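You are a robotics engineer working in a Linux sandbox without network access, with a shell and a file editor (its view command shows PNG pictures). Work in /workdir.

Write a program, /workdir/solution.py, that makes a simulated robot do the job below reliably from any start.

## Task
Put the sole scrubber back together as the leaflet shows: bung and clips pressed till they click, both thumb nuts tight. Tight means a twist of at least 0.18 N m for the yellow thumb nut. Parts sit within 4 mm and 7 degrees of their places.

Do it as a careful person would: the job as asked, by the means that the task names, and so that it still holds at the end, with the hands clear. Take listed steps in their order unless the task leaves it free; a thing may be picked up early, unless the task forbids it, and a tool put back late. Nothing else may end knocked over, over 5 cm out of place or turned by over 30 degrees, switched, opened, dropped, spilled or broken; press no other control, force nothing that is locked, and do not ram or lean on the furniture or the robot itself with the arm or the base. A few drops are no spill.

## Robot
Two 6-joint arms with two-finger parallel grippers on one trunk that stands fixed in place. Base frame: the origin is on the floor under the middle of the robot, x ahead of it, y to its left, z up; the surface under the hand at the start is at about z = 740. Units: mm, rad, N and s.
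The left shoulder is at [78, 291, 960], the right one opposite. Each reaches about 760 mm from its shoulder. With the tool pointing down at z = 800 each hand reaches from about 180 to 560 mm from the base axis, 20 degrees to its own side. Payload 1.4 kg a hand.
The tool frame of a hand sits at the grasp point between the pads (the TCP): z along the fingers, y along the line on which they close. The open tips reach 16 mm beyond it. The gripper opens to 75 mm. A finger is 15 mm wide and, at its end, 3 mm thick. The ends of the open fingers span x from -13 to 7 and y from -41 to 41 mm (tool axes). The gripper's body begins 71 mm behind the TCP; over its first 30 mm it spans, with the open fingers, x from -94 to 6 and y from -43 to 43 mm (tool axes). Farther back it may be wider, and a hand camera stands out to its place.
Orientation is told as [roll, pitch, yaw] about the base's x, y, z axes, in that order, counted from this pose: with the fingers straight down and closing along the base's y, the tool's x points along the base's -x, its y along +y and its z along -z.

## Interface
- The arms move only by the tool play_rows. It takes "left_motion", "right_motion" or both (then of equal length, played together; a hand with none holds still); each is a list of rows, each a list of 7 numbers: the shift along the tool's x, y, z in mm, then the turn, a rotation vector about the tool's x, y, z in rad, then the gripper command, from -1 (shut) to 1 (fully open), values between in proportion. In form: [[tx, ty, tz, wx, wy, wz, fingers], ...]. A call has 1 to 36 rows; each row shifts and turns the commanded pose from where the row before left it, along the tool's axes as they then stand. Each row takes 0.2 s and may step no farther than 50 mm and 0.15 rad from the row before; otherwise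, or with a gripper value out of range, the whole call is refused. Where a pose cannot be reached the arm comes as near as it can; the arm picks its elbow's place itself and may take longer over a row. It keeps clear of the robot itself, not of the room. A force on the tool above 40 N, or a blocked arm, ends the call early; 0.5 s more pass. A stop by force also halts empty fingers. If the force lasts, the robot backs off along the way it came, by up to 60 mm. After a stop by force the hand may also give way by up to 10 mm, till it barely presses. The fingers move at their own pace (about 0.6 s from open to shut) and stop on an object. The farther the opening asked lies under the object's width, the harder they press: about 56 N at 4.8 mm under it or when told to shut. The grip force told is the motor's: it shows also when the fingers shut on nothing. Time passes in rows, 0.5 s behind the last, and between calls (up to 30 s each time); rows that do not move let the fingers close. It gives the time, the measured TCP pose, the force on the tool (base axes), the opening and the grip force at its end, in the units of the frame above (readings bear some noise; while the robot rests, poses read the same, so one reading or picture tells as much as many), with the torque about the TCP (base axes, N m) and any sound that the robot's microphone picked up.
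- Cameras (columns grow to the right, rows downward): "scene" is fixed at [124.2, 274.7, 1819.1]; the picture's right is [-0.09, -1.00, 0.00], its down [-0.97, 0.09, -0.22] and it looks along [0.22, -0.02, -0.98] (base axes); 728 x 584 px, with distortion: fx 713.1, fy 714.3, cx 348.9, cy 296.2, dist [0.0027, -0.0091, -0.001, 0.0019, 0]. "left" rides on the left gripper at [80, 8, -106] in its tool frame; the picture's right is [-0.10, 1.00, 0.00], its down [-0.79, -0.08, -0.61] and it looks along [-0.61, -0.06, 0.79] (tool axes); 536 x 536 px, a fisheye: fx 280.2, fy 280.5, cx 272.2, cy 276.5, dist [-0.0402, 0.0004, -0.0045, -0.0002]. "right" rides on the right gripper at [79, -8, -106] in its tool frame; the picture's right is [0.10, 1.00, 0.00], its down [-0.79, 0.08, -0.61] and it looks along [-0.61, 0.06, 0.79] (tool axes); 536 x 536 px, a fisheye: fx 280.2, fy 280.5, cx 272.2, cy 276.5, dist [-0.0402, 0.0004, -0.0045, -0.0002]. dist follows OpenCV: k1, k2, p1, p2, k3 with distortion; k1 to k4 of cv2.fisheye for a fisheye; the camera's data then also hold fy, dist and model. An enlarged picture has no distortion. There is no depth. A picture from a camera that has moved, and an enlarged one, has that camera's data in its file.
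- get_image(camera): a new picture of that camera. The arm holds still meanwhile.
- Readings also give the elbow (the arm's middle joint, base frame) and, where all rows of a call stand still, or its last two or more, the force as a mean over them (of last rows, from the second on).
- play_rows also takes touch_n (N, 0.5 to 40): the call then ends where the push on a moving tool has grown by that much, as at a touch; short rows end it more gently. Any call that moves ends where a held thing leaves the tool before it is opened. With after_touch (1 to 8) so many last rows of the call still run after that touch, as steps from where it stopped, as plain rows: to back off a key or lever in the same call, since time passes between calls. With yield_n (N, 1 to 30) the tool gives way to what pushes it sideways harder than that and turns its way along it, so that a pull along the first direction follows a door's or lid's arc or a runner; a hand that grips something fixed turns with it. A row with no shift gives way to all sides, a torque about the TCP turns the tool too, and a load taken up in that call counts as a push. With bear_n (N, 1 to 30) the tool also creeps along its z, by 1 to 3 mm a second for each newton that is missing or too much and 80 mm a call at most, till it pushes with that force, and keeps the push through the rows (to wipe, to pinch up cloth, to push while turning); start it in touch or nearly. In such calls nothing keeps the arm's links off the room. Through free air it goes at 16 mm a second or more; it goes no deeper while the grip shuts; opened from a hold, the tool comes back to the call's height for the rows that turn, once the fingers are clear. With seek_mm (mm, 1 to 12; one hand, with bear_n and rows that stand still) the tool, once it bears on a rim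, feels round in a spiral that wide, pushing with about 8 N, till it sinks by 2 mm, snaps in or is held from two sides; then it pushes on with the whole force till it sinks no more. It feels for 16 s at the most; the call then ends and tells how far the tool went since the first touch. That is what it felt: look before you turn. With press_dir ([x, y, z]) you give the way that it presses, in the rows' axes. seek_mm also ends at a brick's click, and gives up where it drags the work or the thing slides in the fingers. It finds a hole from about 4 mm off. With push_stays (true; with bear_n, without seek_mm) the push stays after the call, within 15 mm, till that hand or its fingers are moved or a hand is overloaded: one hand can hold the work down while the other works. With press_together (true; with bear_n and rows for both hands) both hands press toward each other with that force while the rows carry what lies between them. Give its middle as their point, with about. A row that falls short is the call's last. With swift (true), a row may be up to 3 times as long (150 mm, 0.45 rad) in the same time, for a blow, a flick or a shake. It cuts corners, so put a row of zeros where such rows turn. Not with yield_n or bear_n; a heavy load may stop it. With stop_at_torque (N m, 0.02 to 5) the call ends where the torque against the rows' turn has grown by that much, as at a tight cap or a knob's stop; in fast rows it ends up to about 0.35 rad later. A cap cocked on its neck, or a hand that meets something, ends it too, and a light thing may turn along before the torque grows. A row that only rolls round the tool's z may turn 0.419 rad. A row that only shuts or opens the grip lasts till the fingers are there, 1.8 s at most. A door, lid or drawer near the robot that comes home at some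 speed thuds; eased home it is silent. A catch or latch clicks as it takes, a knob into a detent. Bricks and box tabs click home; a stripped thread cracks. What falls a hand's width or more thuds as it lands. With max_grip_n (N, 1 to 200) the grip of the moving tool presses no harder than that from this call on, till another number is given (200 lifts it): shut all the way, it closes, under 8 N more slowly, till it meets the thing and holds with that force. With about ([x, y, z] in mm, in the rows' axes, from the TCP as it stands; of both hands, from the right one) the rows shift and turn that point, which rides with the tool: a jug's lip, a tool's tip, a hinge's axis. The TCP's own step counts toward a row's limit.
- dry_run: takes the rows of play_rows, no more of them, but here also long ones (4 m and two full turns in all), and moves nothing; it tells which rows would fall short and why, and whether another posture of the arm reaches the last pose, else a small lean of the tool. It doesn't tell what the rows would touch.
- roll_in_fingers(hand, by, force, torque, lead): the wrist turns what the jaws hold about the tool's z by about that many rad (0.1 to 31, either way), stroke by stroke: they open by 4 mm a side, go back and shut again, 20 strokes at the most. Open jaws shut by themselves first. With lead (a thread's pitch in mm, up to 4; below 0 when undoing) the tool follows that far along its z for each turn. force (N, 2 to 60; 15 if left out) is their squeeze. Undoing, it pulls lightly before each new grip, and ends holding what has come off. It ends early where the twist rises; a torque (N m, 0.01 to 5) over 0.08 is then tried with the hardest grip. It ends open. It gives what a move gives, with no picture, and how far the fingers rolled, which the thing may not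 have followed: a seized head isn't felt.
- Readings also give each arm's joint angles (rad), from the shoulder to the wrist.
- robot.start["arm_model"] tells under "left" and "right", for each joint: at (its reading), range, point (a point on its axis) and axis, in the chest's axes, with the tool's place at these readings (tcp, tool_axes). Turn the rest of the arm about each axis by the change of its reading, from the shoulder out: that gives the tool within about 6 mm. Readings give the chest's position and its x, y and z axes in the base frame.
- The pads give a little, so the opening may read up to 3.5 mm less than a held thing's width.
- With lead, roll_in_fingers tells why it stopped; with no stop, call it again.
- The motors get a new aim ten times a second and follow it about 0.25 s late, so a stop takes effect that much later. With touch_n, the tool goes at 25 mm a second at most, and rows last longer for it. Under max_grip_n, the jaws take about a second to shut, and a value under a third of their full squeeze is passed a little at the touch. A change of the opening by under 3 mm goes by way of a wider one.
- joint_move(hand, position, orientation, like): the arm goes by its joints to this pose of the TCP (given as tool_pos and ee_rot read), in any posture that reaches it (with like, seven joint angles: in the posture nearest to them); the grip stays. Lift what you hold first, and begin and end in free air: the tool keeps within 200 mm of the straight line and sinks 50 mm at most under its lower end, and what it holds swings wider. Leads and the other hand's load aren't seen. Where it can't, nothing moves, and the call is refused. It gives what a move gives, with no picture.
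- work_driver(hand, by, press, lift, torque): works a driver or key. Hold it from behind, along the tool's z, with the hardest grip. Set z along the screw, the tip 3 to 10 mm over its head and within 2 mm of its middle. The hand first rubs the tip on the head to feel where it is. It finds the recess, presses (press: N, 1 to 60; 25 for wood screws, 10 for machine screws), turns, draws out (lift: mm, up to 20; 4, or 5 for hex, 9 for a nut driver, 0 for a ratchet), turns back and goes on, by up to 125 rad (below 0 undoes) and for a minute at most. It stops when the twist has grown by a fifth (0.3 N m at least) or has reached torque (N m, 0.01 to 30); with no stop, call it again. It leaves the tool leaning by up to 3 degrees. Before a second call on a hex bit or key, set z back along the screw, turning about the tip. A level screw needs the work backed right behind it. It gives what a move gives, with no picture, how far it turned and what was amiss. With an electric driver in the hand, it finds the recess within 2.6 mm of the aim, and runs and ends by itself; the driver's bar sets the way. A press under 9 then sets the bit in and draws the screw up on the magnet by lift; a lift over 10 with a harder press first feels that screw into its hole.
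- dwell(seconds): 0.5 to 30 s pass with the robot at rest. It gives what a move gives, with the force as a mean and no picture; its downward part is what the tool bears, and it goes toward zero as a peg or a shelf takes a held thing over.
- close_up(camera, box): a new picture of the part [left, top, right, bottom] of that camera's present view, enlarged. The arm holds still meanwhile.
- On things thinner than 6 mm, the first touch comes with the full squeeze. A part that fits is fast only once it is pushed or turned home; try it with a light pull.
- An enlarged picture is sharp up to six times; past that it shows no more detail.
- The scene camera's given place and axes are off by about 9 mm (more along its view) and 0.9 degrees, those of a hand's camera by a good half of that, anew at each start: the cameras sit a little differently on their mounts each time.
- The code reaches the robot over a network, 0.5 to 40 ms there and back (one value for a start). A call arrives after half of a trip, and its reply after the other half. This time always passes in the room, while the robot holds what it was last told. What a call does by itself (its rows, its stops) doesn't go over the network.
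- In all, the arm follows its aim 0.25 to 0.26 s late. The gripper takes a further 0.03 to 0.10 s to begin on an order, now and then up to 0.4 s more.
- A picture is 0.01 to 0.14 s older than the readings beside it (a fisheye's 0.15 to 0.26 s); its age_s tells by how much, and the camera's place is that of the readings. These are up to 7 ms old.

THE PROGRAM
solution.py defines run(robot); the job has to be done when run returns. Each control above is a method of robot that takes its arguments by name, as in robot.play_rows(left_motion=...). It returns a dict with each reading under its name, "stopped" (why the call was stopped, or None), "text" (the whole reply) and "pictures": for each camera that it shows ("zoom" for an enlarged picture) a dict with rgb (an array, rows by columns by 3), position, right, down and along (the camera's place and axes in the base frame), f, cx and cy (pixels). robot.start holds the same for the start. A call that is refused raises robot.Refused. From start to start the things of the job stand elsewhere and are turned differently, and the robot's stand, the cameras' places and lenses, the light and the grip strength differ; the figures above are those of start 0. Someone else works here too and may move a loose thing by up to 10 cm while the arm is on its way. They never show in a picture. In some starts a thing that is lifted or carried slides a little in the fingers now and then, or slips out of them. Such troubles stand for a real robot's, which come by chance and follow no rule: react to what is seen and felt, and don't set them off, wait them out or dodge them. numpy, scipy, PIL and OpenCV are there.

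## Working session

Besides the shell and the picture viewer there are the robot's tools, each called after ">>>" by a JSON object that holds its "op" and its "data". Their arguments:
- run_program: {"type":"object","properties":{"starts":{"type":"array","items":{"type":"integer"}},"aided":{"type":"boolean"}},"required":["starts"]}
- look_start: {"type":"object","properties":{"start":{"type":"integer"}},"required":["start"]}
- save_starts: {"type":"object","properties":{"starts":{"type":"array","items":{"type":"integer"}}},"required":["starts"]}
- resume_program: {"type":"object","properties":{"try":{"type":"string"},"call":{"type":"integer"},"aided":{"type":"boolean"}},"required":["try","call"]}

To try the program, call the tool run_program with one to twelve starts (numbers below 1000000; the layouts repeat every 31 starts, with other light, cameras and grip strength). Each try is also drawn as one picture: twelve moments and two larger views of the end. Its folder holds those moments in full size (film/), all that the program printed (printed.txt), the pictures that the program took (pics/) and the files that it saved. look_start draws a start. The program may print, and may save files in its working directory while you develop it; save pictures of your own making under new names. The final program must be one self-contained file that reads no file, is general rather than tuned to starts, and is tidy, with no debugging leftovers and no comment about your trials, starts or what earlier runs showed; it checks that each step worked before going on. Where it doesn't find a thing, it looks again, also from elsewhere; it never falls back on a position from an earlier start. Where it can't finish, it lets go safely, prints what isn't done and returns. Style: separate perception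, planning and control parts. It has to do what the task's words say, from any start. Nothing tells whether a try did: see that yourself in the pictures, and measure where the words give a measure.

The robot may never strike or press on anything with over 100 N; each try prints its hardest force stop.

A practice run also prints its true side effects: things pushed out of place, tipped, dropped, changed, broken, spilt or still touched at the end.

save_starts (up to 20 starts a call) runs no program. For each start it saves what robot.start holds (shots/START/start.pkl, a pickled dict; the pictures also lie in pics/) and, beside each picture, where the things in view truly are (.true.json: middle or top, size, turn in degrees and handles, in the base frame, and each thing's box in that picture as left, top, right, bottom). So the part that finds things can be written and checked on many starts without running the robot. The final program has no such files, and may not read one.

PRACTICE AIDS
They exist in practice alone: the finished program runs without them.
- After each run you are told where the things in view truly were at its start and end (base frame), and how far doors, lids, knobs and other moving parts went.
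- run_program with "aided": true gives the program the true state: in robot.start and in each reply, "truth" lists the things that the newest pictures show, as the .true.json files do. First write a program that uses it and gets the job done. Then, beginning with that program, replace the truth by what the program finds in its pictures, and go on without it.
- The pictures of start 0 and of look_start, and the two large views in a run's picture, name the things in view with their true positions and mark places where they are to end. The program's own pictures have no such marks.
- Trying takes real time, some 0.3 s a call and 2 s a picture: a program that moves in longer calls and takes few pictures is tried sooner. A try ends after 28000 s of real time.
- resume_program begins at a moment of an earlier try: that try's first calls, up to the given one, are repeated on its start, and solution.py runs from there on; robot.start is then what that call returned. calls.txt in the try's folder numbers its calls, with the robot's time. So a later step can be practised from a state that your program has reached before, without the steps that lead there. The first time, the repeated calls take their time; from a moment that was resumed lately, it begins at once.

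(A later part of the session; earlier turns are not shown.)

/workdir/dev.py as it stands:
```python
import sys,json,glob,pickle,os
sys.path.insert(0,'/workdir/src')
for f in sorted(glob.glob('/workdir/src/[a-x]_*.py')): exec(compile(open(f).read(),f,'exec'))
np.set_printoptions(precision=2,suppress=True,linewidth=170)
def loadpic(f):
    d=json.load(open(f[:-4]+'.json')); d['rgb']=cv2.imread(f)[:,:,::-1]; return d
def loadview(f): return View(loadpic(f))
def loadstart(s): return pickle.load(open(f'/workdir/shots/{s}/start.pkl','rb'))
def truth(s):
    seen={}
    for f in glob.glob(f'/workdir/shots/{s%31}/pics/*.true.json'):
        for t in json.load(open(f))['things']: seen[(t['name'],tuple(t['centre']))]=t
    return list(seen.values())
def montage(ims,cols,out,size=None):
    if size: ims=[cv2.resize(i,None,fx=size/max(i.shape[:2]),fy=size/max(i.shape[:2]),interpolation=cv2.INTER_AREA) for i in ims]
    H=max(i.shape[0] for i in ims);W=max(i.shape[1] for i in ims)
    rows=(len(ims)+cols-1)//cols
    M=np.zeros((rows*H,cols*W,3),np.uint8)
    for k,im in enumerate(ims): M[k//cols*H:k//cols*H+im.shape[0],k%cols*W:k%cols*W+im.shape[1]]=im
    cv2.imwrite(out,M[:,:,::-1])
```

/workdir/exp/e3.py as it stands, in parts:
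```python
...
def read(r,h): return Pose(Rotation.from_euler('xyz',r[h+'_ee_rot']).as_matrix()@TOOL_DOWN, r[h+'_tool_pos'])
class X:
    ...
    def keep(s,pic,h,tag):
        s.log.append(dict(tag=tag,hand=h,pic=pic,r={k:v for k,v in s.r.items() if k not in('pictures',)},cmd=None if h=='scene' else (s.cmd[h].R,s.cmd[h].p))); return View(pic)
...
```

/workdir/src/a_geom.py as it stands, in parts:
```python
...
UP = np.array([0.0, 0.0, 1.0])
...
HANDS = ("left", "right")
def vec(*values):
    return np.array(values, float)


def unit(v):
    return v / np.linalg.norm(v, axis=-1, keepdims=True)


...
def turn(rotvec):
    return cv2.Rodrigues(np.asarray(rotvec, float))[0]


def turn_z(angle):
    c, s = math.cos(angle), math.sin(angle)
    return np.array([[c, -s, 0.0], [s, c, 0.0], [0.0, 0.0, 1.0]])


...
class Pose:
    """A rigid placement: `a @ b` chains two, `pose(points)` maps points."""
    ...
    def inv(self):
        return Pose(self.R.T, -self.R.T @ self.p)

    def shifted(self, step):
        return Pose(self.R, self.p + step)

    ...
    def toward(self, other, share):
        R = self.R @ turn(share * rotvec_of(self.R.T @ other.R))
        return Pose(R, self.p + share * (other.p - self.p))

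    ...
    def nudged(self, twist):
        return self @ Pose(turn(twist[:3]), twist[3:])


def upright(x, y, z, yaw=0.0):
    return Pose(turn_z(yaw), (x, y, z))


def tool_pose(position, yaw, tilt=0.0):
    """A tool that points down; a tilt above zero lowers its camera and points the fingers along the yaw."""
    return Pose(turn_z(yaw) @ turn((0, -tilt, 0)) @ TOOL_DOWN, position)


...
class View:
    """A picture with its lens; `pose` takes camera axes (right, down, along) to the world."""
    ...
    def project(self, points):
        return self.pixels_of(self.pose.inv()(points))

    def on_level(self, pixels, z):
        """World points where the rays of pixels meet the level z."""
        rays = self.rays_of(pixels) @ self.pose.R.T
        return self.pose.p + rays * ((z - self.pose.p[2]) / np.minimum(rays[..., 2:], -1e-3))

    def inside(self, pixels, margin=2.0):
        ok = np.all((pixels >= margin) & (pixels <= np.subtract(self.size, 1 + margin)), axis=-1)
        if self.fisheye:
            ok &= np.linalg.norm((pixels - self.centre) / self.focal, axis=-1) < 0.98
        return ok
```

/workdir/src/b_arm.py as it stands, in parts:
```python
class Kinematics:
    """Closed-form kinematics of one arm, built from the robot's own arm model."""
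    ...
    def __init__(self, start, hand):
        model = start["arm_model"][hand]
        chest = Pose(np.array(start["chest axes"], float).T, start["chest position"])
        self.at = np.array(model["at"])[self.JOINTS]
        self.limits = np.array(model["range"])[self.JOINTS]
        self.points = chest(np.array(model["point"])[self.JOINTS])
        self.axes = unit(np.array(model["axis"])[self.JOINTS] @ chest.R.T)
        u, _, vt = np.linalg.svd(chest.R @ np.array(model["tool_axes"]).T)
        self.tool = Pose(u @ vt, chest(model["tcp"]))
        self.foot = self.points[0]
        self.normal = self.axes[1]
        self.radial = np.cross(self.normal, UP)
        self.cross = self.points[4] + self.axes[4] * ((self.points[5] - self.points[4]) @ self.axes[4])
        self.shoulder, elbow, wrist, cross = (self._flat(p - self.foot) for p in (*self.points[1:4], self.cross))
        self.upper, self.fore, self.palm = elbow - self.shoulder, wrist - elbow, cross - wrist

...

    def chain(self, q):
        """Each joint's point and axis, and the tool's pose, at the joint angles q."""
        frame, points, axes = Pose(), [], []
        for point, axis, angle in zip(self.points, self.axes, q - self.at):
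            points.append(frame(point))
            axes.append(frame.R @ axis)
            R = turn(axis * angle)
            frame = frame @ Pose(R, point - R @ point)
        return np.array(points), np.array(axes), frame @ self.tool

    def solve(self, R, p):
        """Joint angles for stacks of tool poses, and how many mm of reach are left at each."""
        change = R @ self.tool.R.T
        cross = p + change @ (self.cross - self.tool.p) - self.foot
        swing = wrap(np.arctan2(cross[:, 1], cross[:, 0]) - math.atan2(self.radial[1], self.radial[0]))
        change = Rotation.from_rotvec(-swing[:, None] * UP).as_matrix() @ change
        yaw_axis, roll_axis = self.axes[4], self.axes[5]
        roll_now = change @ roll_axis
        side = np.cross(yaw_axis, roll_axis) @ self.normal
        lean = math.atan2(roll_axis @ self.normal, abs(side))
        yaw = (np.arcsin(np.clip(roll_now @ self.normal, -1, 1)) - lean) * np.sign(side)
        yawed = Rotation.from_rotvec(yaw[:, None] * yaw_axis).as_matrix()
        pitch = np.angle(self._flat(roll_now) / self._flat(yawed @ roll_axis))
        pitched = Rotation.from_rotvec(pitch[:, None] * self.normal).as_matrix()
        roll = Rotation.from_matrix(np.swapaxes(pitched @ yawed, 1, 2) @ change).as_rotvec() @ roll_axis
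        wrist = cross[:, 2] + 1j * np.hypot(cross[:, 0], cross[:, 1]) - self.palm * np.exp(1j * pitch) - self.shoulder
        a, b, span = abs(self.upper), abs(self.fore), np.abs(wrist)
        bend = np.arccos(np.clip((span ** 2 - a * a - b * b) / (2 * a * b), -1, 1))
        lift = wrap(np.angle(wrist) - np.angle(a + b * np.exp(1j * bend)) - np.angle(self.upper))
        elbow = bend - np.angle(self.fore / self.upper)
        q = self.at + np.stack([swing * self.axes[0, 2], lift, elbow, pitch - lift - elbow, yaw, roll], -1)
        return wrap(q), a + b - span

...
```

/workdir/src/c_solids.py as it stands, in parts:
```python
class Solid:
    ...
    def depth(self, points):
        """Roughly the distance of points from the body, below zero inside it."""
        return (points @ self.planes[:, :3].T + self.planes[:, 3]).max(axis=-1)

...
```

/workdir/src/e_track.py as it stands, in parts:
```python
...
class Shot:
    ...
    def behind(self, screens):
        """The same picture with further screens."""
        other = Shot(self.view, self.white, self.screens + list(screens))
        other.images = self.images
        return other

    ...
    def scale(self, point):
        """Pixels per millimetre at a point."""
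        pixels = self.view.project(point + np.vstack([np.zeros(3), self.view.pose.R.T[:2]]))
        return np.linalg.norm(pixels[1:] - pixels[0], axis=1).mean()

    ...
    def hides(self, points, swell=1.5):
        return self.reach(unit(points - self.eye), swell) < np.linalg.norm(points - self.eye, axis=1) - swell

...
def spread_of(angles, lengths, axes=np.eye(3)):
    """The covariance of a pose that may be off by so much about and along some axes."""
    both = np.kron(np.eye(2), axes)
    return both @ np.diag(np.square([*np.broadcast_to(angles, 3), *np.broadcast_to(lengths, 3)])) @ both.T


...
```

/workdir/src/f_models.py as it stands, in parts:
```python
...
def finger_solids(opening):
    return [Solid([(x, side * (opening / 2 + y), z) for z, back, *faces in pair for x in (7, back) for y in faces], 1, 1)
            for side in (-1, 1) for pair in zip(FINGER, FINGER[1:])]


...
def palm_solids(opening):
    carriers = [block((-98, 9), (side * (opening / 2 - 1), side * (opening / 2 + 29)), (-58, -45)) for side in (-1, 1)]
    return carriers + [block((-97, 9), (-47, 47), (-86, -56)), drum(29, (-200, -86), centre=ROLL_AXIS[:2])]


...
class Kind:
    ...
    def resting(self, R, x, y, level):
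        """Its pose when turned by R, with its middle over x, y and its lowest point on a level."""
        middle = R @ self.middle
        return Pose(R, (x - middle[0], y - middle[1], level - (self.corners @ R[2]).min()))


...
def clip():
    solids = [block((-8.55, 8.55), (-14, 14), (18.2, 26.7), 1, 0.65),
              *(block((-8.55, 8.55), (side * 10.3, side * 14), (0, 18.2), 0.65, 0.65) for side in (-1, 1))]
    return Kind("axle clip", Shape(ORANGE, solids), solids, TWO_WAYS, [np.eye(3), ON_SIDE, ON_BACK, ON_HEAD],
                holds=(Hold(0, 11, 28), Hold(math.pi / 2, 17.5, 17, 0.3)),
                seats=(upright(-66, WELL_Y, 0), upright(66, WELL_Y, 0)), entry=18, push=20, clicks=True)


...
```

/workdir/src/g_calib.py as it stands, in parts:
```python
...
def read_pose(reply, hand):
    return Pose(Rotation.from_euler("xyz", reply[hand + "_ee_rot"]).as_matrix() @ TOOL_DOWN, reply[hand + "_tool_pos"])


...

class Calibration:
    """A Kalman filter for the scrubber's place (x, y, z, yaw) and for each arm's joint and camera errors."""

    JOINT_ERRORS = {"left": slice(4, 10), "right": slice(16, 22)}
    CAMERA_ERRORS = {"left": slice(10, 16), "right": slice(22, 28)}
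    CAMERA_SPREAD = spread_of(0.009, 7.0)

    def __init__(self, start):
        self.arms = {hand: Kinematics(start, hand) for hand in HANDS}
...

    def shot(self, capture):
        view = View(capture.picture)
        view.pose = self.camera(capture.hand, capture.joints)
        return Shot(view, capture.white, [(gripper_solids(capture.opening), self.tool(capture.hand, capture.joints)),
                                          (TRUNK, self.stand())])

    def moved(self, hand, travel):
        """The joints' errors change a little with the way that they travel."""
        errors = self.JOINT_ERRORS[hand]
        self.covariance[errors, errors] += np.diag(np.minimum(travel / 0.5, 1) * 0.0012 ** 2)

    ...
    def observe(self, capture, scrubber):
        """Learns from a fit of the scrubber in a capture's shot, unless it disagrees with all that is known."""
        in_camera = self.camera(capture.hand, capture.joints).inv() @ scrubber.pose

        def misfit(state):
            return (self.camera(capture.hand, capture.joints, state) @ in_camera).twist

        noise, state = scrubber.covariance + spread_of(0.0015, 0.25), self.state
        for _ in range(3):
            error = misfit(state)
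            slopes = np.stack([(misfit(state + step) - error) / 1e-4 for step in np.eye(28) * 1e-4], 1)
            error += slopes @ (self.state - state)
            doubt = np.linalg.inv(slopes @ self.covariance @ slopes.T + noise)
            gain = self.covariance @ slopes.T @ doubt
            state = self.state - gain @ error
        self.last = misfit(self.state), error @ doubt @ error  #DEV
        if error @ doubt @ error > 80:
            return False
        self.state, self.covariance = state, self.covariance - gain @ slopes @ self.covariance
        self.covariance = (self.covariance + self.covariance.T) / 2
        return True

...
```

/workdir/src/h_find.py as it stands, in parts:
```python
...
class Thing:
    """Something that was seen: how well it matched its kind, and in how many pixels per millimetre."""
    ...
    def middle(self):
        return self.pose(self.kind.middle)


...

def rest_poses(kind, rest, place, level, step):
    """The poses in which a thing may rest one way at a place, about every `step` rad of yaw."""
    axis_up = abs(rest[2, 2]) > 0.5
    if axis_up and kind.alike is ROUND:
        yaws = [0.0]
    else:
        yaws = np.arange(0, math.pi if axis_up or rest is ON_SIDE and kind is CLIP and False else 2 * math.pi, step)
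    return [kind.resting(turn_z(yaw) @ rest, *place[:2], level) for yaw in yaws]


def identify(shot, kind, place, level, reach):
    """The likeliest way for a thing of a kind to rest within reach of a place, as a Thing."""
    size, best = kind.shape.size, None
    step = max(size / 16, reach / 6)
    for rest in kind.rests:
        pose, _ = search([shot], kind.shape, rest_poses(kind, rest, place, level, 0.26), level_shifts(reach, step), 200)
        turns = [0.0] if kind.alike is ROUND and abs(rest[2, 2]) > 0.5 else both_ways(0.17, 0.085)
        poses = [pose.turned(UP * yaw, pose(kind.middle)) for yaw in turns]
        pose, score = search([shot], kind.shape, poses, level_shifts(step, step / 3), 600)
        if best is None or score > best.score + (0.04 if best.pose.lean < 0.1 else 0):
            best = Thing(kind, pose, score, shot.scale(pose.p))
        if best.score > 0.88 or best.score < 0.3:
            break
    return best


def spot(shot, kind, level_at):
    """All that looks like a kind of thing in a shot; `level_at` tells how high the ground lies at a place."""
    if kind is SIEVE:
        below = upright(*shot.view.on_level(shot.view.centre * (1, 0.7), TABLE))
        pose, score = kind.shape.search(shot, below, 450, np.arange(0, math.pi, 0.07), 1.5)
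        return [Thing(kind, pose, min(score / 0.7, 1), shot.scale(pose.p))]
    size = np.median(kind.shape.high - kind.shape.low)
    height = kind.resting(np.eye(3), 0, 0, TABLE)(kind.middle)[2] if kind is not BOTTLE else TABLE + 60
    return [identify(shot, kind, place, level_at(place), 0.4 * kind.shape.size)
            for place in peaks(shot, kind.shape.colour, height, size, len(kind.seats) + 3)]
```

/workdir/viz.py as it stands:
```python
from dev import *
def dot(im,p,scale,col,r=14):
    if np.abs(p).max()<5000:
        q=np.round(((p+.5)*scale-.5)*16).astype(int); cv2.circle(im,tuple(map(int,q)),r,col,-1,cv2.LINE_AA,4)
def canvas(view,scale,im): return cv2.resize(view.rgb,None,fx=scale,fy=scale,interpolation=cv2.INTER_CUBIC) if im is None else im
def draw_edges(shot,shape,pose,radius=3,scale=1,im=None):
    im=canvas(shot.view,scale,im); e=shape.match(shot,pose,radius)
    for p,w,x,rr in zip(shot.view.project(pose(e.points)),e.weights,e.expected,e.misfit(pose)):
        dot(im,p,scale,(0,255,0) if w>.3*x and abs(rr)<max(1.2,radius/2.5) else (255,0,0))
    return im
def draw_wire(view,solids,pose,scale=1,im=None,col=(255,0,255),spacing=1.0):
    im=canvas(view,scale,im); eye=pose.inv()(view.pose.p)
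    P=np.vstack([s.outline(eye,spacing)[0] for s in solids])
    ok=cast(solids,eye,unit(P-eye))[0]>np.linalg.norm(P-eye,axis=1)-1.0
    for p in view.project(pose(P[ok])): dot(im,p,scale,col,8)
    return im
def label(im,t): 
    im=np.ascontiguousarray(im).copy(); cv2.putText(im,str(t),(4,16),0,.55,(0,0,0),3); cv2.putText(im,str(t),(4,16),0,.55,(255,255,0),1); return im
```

```bash
cd /workdir
python3 - <<'E'
s=open('/workdir/src/g_calib.py').read()
a=s.index('class Calibration'); b=s.index('    def shot(self')
s=s[:a]+'''def wrist_sag(joints):
    """How far the wrist's joints give under the gripper's weight."""
    sag = np.zeros_like(joints)
    sag[..., 3] = 0.0165 * np.sin(joints[..., 1:4].sum(axis=-1))
    sag[..., 4] = 0.0107 * np.cos(joints[..., 4])
    return sag


class Calibration:
    """A Kalman filter for the scrubber's place (x, y, z, yaw) and for each arm's joint, foot and camera errors."""

    JOINT_ERRORS = {"left": slice(4, 10), "right": slice(18, 24)}
    FOOT_ERRORS = {"left": slice(10, 12), "right": slice(24, 26)}
    CAMERA_ERRORS = {"left": slice(12, 18), "right": slice(26, 32)}
    CAMERA_SPREAD = spread_of(0.009, 7.0)
    STEPS = np.eye(32) * 1e-4

    def __init__(self, start):
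        self.arms = {hand: Kinematics(start, hand) for hand in HANDS}
        self.mounts = {hand: read_pose(start, hand).inv() @ View(start["pictures"][hand]).pose for hand in HANDS}
        self.state = np.zeros(32)
        self.state[2] = TABLE_HEIGHT - TABLE
        self.covariance = np.diag(np.square([50, 50, 2, 0.1] + ([0.03] * 6 + [0.014] * 2 + [0] * 6) * 2))
        for hand in HANDS:
            self.covariance[self.CAMERA_ERRORS[hand], self.CAMERA_ERRORS[hand]] = self.CAMERA_SPREAD

    def stand(self, hand=None, state=None):
        """The robot's base frame in the work frame, as it leans for one of the arms."""
        state = self.state if state is None else state
        lean = Pose().turned((*state[self.FOOT_ERRORS[hand]], 0), self.arms[hand].foot) if hand else Pose()
        return upright(*state[:4]).inv() @ lean

    def tool(self, hand, joints, state=None):
        errors = (self.state if state is None else state)[self.JOINT_ERRORS[hand]] + wrist_sag(joints)
        return self.stand(hand, state) @ self.arms[hand].tool_at(joints + errors)

    def camera(self, hand, joints, state=None):
        error = (self.state if state is None else state)[self.CAMERA_ERRORS[hand]]
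        return self.tool(hand, joints, state) @ Pose().nudged(error).inv() @ self.mounts[hand]

    def solve(self, hand, tools):
        """The joint readings that truly give these tool poses, and the slack in mm that is left at each."""
        stand, arm = self.stand(hand).inv(), self.arms[hand]
        joints, reach = arm.solve(stand.R @ np.array([tool.R for tool in tools]), stand([tool.p for tool in tools]))
        joints = joints - self.state[self.JOINT_ERRORS[hand]]
        joints = joints - wrist_sag(joints)
        return joints, np.minimum(reach, arm.room(joints))

'''+s[b:]
s=s.replace("for step in np.eye(28) * 1e-4]","for step in self.STEPS]").replace("0.0012 ** 2","0.002 ** 2")
open('/workdir/src/g_calib.py','w').write(s)
s=open('/workdir/src/b_arm.py').read()
a=s.index('    def chain'); b=s.index('    def solve')
s=s[:a]+'''    def tool_at(self, q):
        R, p = np.eye(3), np.zeros(3)
        for point, axis, angle in zip(self.points, self.axes, q - self.at):
            step = turn(axis * angle)
            R, p = R @ step, p + R @ (point - step @ point)
        return Pose(R, p) @ self.tool

'''+s[b:]
open('/workdir/src/b_arm.py','w').write(s)
s=open('/workdir/src/h_find.py').read()
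a=s.index('def rest_poses'); b=s.index('def identify')
s=s[:a]+'''def rest_poses(kind, rest, place, level):
    """The poses in which a thing may rest one way at a place, at every 15 degrees of yaw that look different."""
    if abs(rest[2, 2]) > 0.5:
        yaws = ROUND[:1] if kind.alike is ROUND else ROUND[:12]
    else:
        yaws = ROUND
    return [kind.resting(yaw @ rest, *place[:2], level) for yaw in yaws]


'''+s[b:]
s=s.replace("place, level, 0.26)","place, level)")
s+='''

class World:
    """What is known of the table: the leaflet, the loose things and the parts that sit in their seats."""

    def __init__(self):
        self.leaflet = upright(0, 100, TABLE)
        self.loose, self.seated = [], []

    def free_seats(self, kind):
        return [seat for seat in kind.seats if not any(taken is seat for _, taken in self.seated)]

    def candidates(self, kind):
        """The loose things of a kind, the surest first."""
        return sorted((thing for thing in self.loose if thing.kind is kind),
                      key=lambda thing: -thing.score - 0.05 * min(thing.detail, 2))

    def missing(self, kind):
        wanted = len(self.free_seats(kind)) if kind.seats else 1
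        return wanted > sum(thing.score > 0.72 for thing in self.candidates(kind))

    def level_at(self, place):
        for board in self.candidates(BOARD)[:1]:
            if np.all(np.abs(board.pose.inv()(place)[:2]) < BOARD.shape.high[:2]):
                return BOARD_TOP
        return TABLE

    def assembled(self):
        return [(kind.body, seat) for kind, seat in self.seated]

    def screens(self):
        return [(SCRUBBER_BODY, Pose()), ([LEAFLET_BODY, WALL], self.leaflet), *self.assembled()]

    def obstacles(self, without=None):
        things = [thing for kind in (*STEPS, BOARD) for thing in self.candidates(kind)[:len(kind.seats) + 1]]
        loose = [(thing.kind.body, thing.pose) for thing in things if thing is not without and thing.score > 0.65]
        return [([TABLE_TOP], Pose()), *self.screens(), *loose]

    def take_in(self, shot, kinds):
        """Notes the things of some kinds that a shot shows, and forgets those that are plainly gone."""
        shot = shot.behind(self.screens())
        for kind in kinds:
            seen = [thing for thing in spot(shot, kind, TABLE if kind is BOARD else self.level_at) if thing.score > 0.55]
            for old in self.candidates(kind):
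                if not any(self.same(old, new) for new in seen) and self.in_plain_sight(shot, old):
                    self.loose.remove(old)
            for new in seen:
                self.note(new)

    def note(self, new):
        twins = [old for old in self.candidates(new.kind) if self.same(old, new)]
        if all(new.score + 0.1 * math.log(new.detail / old.detail) > old.score for old in twins):
            self.loose = [thing for thing in self.loose if thing not in twins] + [new]

    @staticmethod
    def same(one, other):
        return np.linalg.norm((one.middle - other.middle)[:2]) < 0.5 * one.kind.shape.size + 5

    @staticmethod
    def in_plain_sight(shot, thing):
        corners = thing.pose(thing.kind.corners[thing.kind.corners[:, 2] > thing.kind.middle[2]])
        seen = shot.view.inside(shot.view.project(corners), 25) & ~shot.hides(corners, 6.0)
        return seen.all() and shot.scale(thing.pose.p) > max(thing.detail, 0.9)
'''
s=s.replace("spot(shot, kind, TABLE if kind is BOARD else self.level_at)","spot(shot, kind, self.level_at)")
s=s.replace("identify(shot, kind, place, level_at(place), 0.4 * kind.shape.size)","identify(shot, kind, place, TABLE if kind is BOARD else level_at(place), 0.4 * kind.shape.size)")
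s=s.replace("below = upright(*shot.view.on_level(shot.view.centre * (1, 0.7), TABLE))","below = upright(*shot.view.on_level(shot.view.centre * (1, 0.6), TABLE))")
open('/workdir/src/h_find.py','w').write(s)
E
cat > src/p_plan.py <<'E'


# =============================================================================
# Planning
# =============================================================================

TILTS = np.radians(np.arange(-45, 76, 7.5))
PAD = vec(0, 0, 9)
TIP_CORNERS = np.array([(7, 0, 16), (-6, 0, 16), (-20, 0, 0)], float)
GAPS = ((10.0, 0.0), (6.0, 0.3), (3.5, 0.9))
RELEASE_GAP = 3.5
LEAST_SLACK = 5.0


@functools.lru_cache(maxsize=None)
def gripper_skin(opening):
    """Points all over the gripper, and the room in mm that each should keep."""
    fingers = [solid.skin(5 if solid.middle[2] > -13 else 9) for solid in finger_solids(opening)]
    rest = [solid.skin(15) for solid in palm_solids(opening) + CAMERA_SOLIDS + [ROLL_MOTOR]]
    points = np.vstack(fingers + rest)
    return points, np.clip(2.5 + 0.1 * (16 - points[:, 2]), 2.5, 12), len(rest[-1])


def hold_pose(hold, tilt):
    """The tool's pose in a part's frame when it holds the part with a tilt."""
    tool = tool_pose(np.zeros(3), hold.yaw, tilt)
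    tool = tool.shifted(-tool(PAD))
    return tool.shifted(UP * (hold.tips - tool(TIP_CORNERS)[:, 2].min()))


@dataclass
class Pick:
    """How to take a thing: the tool's pose on it, the way out from there, and how wide the fingers open."""
    hand: str
    hold: Hold
    tool: Pose
    way_out: np.ndarray
    opening: float
    cost: float

    def path(self):
        return [self.tool, self.tool.shifted(UP * 12), self.tool.shifted(UP * 12 + self.way_out)]


class Planner:
    """Chooses grips and paths that the arms reach and that keep clear of all that is known."""

    def __init__(self, calibration, world, without=None):
        self.calibration, self.world = calibration, world
        placed = world.obstacles(without) + [(TRUNK, calibration.stand())]
        self.solids = [solid.placed(pose) for solids, pose in placed for solid in solids]

    def distance(self, points, enough):
        """Each point's distance from the obstacles, as far as it is below `enough`."""
        flat = points.reshape(-1, 3).astype(np.float32)
        distance = np.full(len(flat), enough, np.float32)
        columns = np.ascontiguousarray(flat.T)
        for solid in self.solids:
            low, high = solid.corners.min(axis=0) - enough, solid.corners.max(axis=0) + enough
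            near = np.nonzero((columns[2] < high[2]) & (columns[0] > low[0]) & (columns[0] < high[0])
                              & (columns[1] > low[1]) & (columns[1] < high[1]))[0]
            distance[near] = np.minimum(distance[near], solid.depth(flat[near]))
        return distance.reshape(points.shape[:-1])

    def clearance(self, tools, joints, opening, load=None, least=0.0):
        """The share of the wanted room that the gripper and its load keep at each tool pose, 1 being all of it."""
        skin, wanted, motor = gripper_skin(round(opening))
        points = np.repeat(skin[None], len(tools), axis=0)
        unroll = Rotation.from_rotvec(joints[:, 5:] * UP * self.calibration.arms["left"].roll_sense).as_matrix()
        points[:, -motor:] = (points[:, -motor:] - ROLL_AXIS) @ unroll + ROLL_AXIS
        if load is not None:
            points = np.concatenate([points, np.repeat(load[None], len(tools), axis=0)], axis=1)
            wanted = np.concatenate([wanted, np.full(len(load), 2.0)])
        points = points @ np.array([tool.R.T for tool in tools]) + np.array([tool.p for tool in tools])[:, None]
        wanted = np.maximum(wanted, least)
        return np.minimum((self.distance(points, wanted.max()) / wanted).min(axis=1), 1)

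    def costs(self, hand, chains, opening):
        """What it costs to pass through each chain of tool poses, for want of reach and room (inf: impossible)."""
        joints, slack = self.calibration.solve(hand, [tool for chain in chains for tool in chain])
        joints, slack = joints.reshape(len(chains), -1, 6), slack.reshape(len(chains), -1).min(axis=1)
        room = np.where(slack > LEAST_SLACK, 1.0, 0.0)
        for stage in range(joints.shape[1]):
            alive = np.nonzero(room > 0.2)[0]
            if len(alive):
                tools = [chains[index][stage] for index in alive]
                room[alive] = np.minimum(room[alive], self.clearance(tools, joints[alive, stage], opening))
        posture = 0.05 * np.abs(joints[:, 0, 5]) + 0.1 * np.abs(joints[:, 0, 4] - math.pi / 2)
        return np.where(room > 0.2, 3 * (1 - room) + np.clip(1 - slack / 30, 0, 1) + posture, np.inf)

    def best_pick(self, hand, thing, hold, tilt):
        """The cheapest way to take a thing with one hold and tilt, or None."""
        kind, floor = thing.kind, thing.pose(thing.kind.corners)[:, 2].min()
        tools = [thing.pose @ Pose(R) @ hold_pose(hold, tilt) for R in kind.alike]
        tools = [tool for tool in tools if tool.R[2, 2] < -0.5 and abs(tool.R[2, 1]) < (0.6 if kind is ROLLER else 0.3)]
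        lifts = [max(floor + 3 - tool(TIP_CORNERS)[:, 2].min(), 0) for tool in tools]
        tools = [tool.shifted(UP * lift) for tool, lift in zip(tools, lifts) if lift < 6]
        if not tools:
            return None
        top, best = thing.pose(kind.corners)[:, 2].max(), None
        for gap, gap_cost in GAPS:
            opening = min(hold.width + 2 * gap, WIDE_OPEN)
            picks = []
            for tool in tools:
                rise = max(top - tool(TIP_CORNERS)[:, 2].min() + 10, 32)
                cost = gap_cost + hold.cost + 0.5 * abs(tool.R[2, 1])
                picks += [Pick(hand, hold, tool, UP * rise, opening, cost),
                          Pick(hand, hold, tool, tool.R[:, 2] * rise / tool.R[2, 2], opening, cost + 0.3)]
            chains = [[pick.tool, pick.tool.toward(pick.path()[2], 0.5), pick.path()[2]] for pick in picks]
            for pick, cost in zip(picks, self.costs(hand, chains, opening)):
                pick.cost += cost
            for pick in sorted(picks, key=lambda pick: pick.cost):
                if pick.cost >= (best.cost if best else np.inf):
                    break
                if self.lifts_freely(thing, pick):
                    best = pick
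            if best and best.cost < 0.5:
                break
        return best

    def lifts_freely(self, thing, pick):
        """Whether the palm spares the thing, and the thing comes out without brushing anything."""
        skin = thing.pose(thing.kind.skin)
        in_tool = pick.tool.inv()(skin)
        if min(solid.depth(in_tool).min() for solid in palm_solids(round(pick.opening))) < 6:
            return False
        distance = self.distance(np.stack([skin + UP * 12 + pick.way_out * share for share in (0, 0.5, 1)]), 4.0)
        return distance[1:].min() >= min(distance[0].min() - 0.5, 3.0)

    def best_place(self, hand, kind, grip, width, seat, near=None):
        """The cheapest turn of a seat for a part held with `grip` (the tool in its frame), and the cost."""
        turned = [seat @ Pose(R) for R in kind.alike]
        turned = [pose for pose in turned if (pose @ grip).R[2, 2] < -0.2]
        if not turned:
            return seat, np.inf
        heights = np.linspace(0, hover_height(kind, seat), 4)
        costs = self.costs(hand, [[(pose @ grip).shifted(UP * z) for z in heights] for pose in turned], width + 2 * RELEASE_GAP)
        costs += [0.6 * abs((pose @ grip).R[2, 1]) + (0.5 * near.gap(pose @ grip)[1] if near else 0) for pose in turned]
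        return turned[costs.argmin()], costs.min()

    def choose(self, thing, seats, hands=HANDS):
        """The cheapest way to bring a thing to one of some seats, as a Pick and the turned seat, or None."""
        kind, best, best_cost = thing.kind, None, np.inf
        for tilt in sorted(TILTS, key=lambda tilt: abs(tilt - 0.25)):
            tilt_cost = 0.8 * abs(tilt - 0.25)
            for hand, hold in itertools.product(hands, kind.holds):
                pick = self.best_pick(hand, thing, hold, tilt) if tilt_cost + hold.cost < best_cost else None
                for seat in seats if pick and tilt_cost + pick.cost < best_cost else ():
                    turned, cost = self.best_place(hand, kind, thing.pose.inv() @ pick.tool, hold.width, seat)
                    if tilt_cost + pick.cost + cost < best_cost:
                        best, best_cost = (pick, seat, turned), tilt_cost + pick.cost + cost
        self.last_cost = best_cost  #DEV
        return best

    def route(self, hand, start, goal, opening, load=None):
        """Joint angles to pass through from one set to another, and the share of the wanted room that they keep."""
        ends = [start, goal]
        tools = [self.calibration.tool(hand, joints) for joints in ends]
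        enough = self.clearance(tools, np.array(ends), opening, load, 14).min() - 0.05
        ways = [[], *([a] for end in tools for a in self.raised(hand, end))]
        ways += [[a, b] for a in self.raised(hand, tools[0]) for b in self.raised(hand, tools[1])]
        ways = sorted(([start, *way, goal] for way in ways), key=lambda way: sum(map(joint_gap, way, way[1:])))
        rooms, best, best_room = {}, None, -np.inf
        for way in ways:
            room = 1.0
            for a, b in zip(way, way[1:]):
                key = a.tobytes(), b.tobytes()
                if key not in rooms and room > best_room:
                    joints = np.linspace(a, b, math.ceil(joint_gap(a, b) / 18) + 2)
                    rooms[key] = self.clearance([self.calibration.tool(hand, q) for q in joints], joints, opening, load, 14).min()
                room = min(room, rooms.get(key, -np.inf))
            if room > best_room:
                best, best_room = way, room
            if room >= enough:
                break
        return best, best_room

    def raised(self, hand, tool):
        """Joint angles that hold the tool higher, and nearer to the arm's foot where that is needed."""
        inward = unit((self.calibration.stand()(self.calibration.arms[hand].foot) - tool.p) * (1, 1, 0))
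        found = []
        for height in (z for z in (30, 75, 120, 165, 215) if z > tool.p[2] - 20):
            pulls = [tool.shifted(UP * (height - tool.p[2]) + inward * pull) for pull in (0, 25, 50, 90, 140, 200, -50, -100)]
            joints, slack = self.calibration.solve(hand, pulls)
            found += list(joints[slack > LEAST_SLACK][[0, 2] if (slack > LEAST_SLACK).sum() > 2 else slice(1)])
        return found


def joint_gap(a, b):
    """About how many mm the gripper goes between two sets of joint angles."""
    return np.linalg.norm((b - a) * (450, 450, 400, 250, 200, 130))


def hover_height(kind, seat):
    """How far above its seat a part waits before it goes in."""
    return max(kind.entry, -seat.p[2] + 5) + 16
E
python3 - <<'E'
s=open('/workdir/src/b_arm.py').read()
s=s.replace("        self.foot = self.points[0]\n","        self.foot = self.points[0]\n        self.roll_sense = np.sign(self.axes[5] @ self.tool.R[:, 2])\n")
open('/workdir/src/b_arm.py','w').write(s)
E
cat > t18.py <<'E'
from viz import *
import time
B=pickle.load(open('tmp/bases.pkl','rb'))
NAMES={'red drain bung':BUNG,'steel sieve':SIEVE,'blue roller brush':ROLLER,'orange axle clip':CLIP,'black side brush':BRUSH,'yellow thumb nut':NUT,'green soap bottle':BOTTLE,'wooden draining board':BOARD}
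def setup(s):
    d=loadstart(s); cal=Calibration(d); x,y,yaw=B[s]; cal.state[[0,1,3]]=x,y,yaw; S=cal.stand(); w=World(); w.leaflet=upright(-240,114,TABLE)
    for t in truth(s):
        if t['name']=='leaflet' and abs(S(vec(*t['centre']))[0])<500: w.leaflet=S@upright(*t['centre'][:2],740,math.radians(t['yaw']))@upright(0,-72,0)
        if t['name'] in NAMES:
            k=NAMES[t['name']]; R=turn_z(math.radians(t['yaw']))
            if k is CLIP and t['tilt']>60: R=R@ON_SIDE
            w.loose.append(Thing(k,S@k.resting(R,*t['centre'][:2],t['foot_top_z'][0]),1,1))
    return cal,w
if __name__=='__main__':
  for s in map(int,sys.argv[1:]) if len(sys.argv)>1 else range(31):
    cal,w=setup(s); line=f'{s:2d} '; t0=time.time()
    for k in STEPS:
        for n in range(len(k.seats)):
            c=w.candidates(k)
            if not c: line+=' ---- |'; w.seated.append((k,w.free_seats(k)[0])); continue
            P=Planner(cal,w,c[0]); r=P.choose(c[0],w.free_seats(k)); w.loose.remove(c[0])
            if r:
                pick,seat,turned=r; g=c[0].pose.inv()@pick.tool; tl=math.degrees(math.asin(np.clip(-pick.tool.R[2,0],-1,1)))
                line+=f' {k.name.split()[-1][:3]} {pick.hand[0]}{tl:.0f} {P.last_cost:.1f} |'
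            else: seat=w.free_seats(k)[0]; line+=f' {k.name.split()[-1][:3]} NONE{c[0].pose.p[:2].round()} |'
            w.seated.append((k,seat))
    print(line,round(time.time()-t0),flush=True)
E
(python3 t18.py $(seq 0 15) > tmp/p1.txt &) ; python3 t18.py $(seq 16 30) > tmp/p2.txt; sleep 5; cat tmp/p1.txt tmp/p2.txt
```

```text
 0  bun l15 0.1 | sie l22 1.3 | bru l15 0.2 | cli l15 0.2 | cli NONE[214. 155.] | bru l30 0.6 | bru l22 0.1 | nut l22 0.1 | nut l15 0.0 | bot r22 0.1 | 3
 1  bun l15 0.1 | sie l15 0.1 | bru l15 0.2 | cli NONE[ 236. -124.] | cli r15 0.1 | bru r22 0.5 | bru r38 0.4 | nut l15 0.3 | nut r30 0.3 | bot r15 0.0 | 3
 2  bun l15 0.1 | sie l15 0.1 | bru l15 0.2 | cli l15 0.2 | cli l45 0.6 | bru l15 0.1 | bru l15 0.0 | nut l38 0.3 | nut l15 0.0 | bot l15 0.0 | 1
 3  bun l15 0.1 | sie l15 0.2 | bru l15 0.2 | cli l22 0.2 | cli l15 0.2 | bru NONE[  8. 176.] | bru r30 0.3 | nut r30 0.2 | nut r45 0.7 | bot r15 0.0 | 3
 4  bun l15 0.1 | sie l7 0.2 | bru l15 0.2 | cli NONE[-24. 189.] | cli r15 0.1 | bru r30 0.2 | bru r38 0.5 | nut r15 0.1 | nut l-7 0.7 | bot r15 0.1 | 3
 5  bun l15 0.1 | sie l15 0.1 | bru l15 0.2 | cli l-7 1.5 | cli l22 0.3 | bru l38 0.3 | bru r53 0.6 | nut l15 0.0 | nut l22 0.1 | bot l45 0.8 | 3
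 6  bun l15 0.1 | sie l15 0.0 | bru l7 0.4 | cli l15 0.2 | cli l30 0.4 | bru l22 0.1 | bru l22 0.5 | nut l15 0.1 | ---- | bot l15 0.0 | 2
 7  bun l15 0.1 | sie l15 0.1 | bru l14 0.3 | cli l15 0.2 | cli l15 0.2 | bru NONE[ 24. 153.] | bru l38 0.4 | nut l30 0.2 | nut NONE[158.  10.] | bot r30 0.2 | 3
 8  bun l22 0.8 | sie l15 0.1 | bru l15 0.2 | cli l15 0.1 | cli r45 1.0 | bru r22 0.1 | bru r45 0.5 | nut l30 0.3 | nut r22 0.1 | bot r60 1.1 | 4
 9  bun l15 0.1 | sie l15 0.1 | bru l15 0.2 | cli r15 0.2 | cli NONE[-154.   89.] | bru r22 0.1 | bru r45 0.4 | nut r22 0.1 | nut l7 0.2 | bot r60 0.7 | 3
10  bun l15 0.1 | sie l15 0.0 | bru l14 0.3 | cli l15 0.2 | cli l22 0.2 | bru r45 3.0 | bru l53 1.2 | nut r38 0.4 | nut l30 0.3 | bot r15 0.0 | 3
11  bun l15 0.2 | sie l15 0.1 | bru l15 0.2 | cli r15 0.1 | cli NONE[-24. 119.] | bru r22 1.1 | bru r45 0.4 | nut r22 0.1 | nut l22 0.1 | bot r15 0.0 | 3
12  bun l15 0.1 | sie l15 0.1 | bru l15 0.2 | cli l15 0.1 | cli NONE[ 90. 246.] | bru l15 0.0 | bru l38 0.3 | nut l15 0.0 | nut l22 0.2 | bot r15 0.0 | 2
13  bun l15 0.1 | sie NONE[  32. -184.] | bru l15 0.2 | cli l7 0.6 | cli NONE[43. 79.] | bru l15 0.0 | bru l15 0.0 | nut l15 0.0 | nut l15 0.0 | bot l22 0.1 | 2
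14  bun l15 0.1 | sie l15 0.1 | bru l15 0.2 | cli r22 0.3 | cli l15 0.2 | bru l30 0.2 | bru r45 0.4 | nut r38 0.4 | nut NONE[231.  19.] | bot r15 0.0 | 3
15  bun r30 3.0 | sie r15 0.2 | bru r43 4.9 | cli r7 0.1 | cli r15 1.8 | bru r15 0.0 | bru r-15 0.8 | nut r15 0.0 | nut NONE[ 207. -157.] | bot r15 0.1 | 4
16  bun l15 0.1 | sie l15 0.1 | bru l14 0.3 | cli l22 0.6 | cli l22 0.4 | bru l53 1.1 | bru l15 0.1 | nut l45 0.9 | nut l-0 0.3 | bot l-0 0.3 | 5
17  bun NONE[-266.  -60.] | sie l30 0.3 | bru NONE[-272.   21.] | cli NONE[-363. -120.] | cli NONE[127.  40.] | bru r15 0.1 | bru r45 0.4 | nut r15 0.1 | nut r45 0.5 | bot r15 0.0 | 2
18  bun l22 0.2 | sie l22 0.2 | bru l22 0.4 | cli l30 0.4 | cli r22 0.2 | bru r38 0.3 | bru r53 1.1 | nut l30 0.3 | nut r38 0.4 | bot r15 0.0 | 2
19  bun l22 1.8 | sie r22 0.2 | bru l22 0.4 | cli NONE[ 45. 119.] | cli r15 0.2 | bru r15 0.0 | bru r30 0.2 | nut r15 0.0 | nut r30 0.2 | bot r30 0.2 | 3
20  bun l15 0.1 | sie NONE[-279. -166.] | bru l15 0.2 | cli NONE[ 150. -193.] | cli NONE[ -69. -191.] | bru r38 0.9 | bru l22 0.1 | nut r30 0.3 | nut l15 0.0 | bot r15 0.0 | 3
21  bun l15 0.1 | sie l15 0.1 | bru l15 0.2 | cli r7 1.9 | cli l7 1.2 | bru r38 0.3 | bru l45 0.5 | nut l7 0.7 | nut l22 0.2 | bot l15 0.0 | 3
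22  bun NONE[-261.   -6.] | sie NONE[-382. -109.] | bru NONE[-255.   76.] | cli NONE[-154. -123.] | cli r7 2.6 | bru r30 0.3 | bru r38 0.5 | nut r15 0.0 | nut r30 0.2 | bot r15 0.0 | 3
23  bun l22 0.2 | sie l15 0.2 | bru l22 0.3 | cli NONE[ 69. 147.] | cli NONE[ 43. 215.] | bru r22 0.1 | bru r53 0.7 | nut r22 0.1 | nut r38 0.3 | bot r15 0.0 | 2
24  bun l15 0.1 | sie l15 0.1 | bru l15 0.2 | cli l15 0.1 | cli l22 0.2 | bru l30 2.5 | bru r30 0.3 | nut r30 0.2 | nut NONE[171. 112.] | bot l45 3.3 | 4
25  bun l15 0.1 | sie l15 0.1 | bru l14 0.3 | cli l15 0.2 | cli NONE[-105.  -91.] | bru l30 0.2 | bru r38 0.3 | nut NONE[ 14. 176.] | nut r38 0.3 | bot r15 0.0 | 3
26  bun r30 2.5 | sie NONE[-288. -147.] | bru r19 2.2 | cli r15 0.1 | cli NONE[-164.   90.] | bru r15 0.0 | bru r22 0.2 | nut r15 0.1 | nut r45 0.5 | bot r15 0.0 | 3
27  bun l15 0.1 | sie l15 0.1 | bru l22 0.3 | cli l15 0.1 | cli NONE[  11. -103.] | bru l45 0.4 | bru l22 0.1 | nut l30 0.3 | nut l15 0.0 | bot l22 0.1 | 3
28  bun l15 0.1 | sie l15 0.1 | bru l14 0.3 | cli NONE[205. 139.] | cli l15 0.2 | bru r53 0.6 | bru l45 0.5 | nut l22 0.1 | nut l38 0.4 | bot r30 0.2 | 3
29  bun l15 0.1 | sie l15 0.1 | bru l15 0.2 | cli r15 0.1 | cli l15 0.1 | bru r30 0.2 | bru r53 0.8 | nut l38 0.4 | nut r30 0.2 | bot r15 0.0 | 3
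30  bun l15 0.2 | sie l15 0.1 | bru l15 0.1 | cli NONE[-158.  -98.] | cli NONE[ 24. 187.] | bru l15 0.1 | bru r15 0.1 | nut r15 0.0 | nut r30 0.3 | bot r15 0.0 | 2
```

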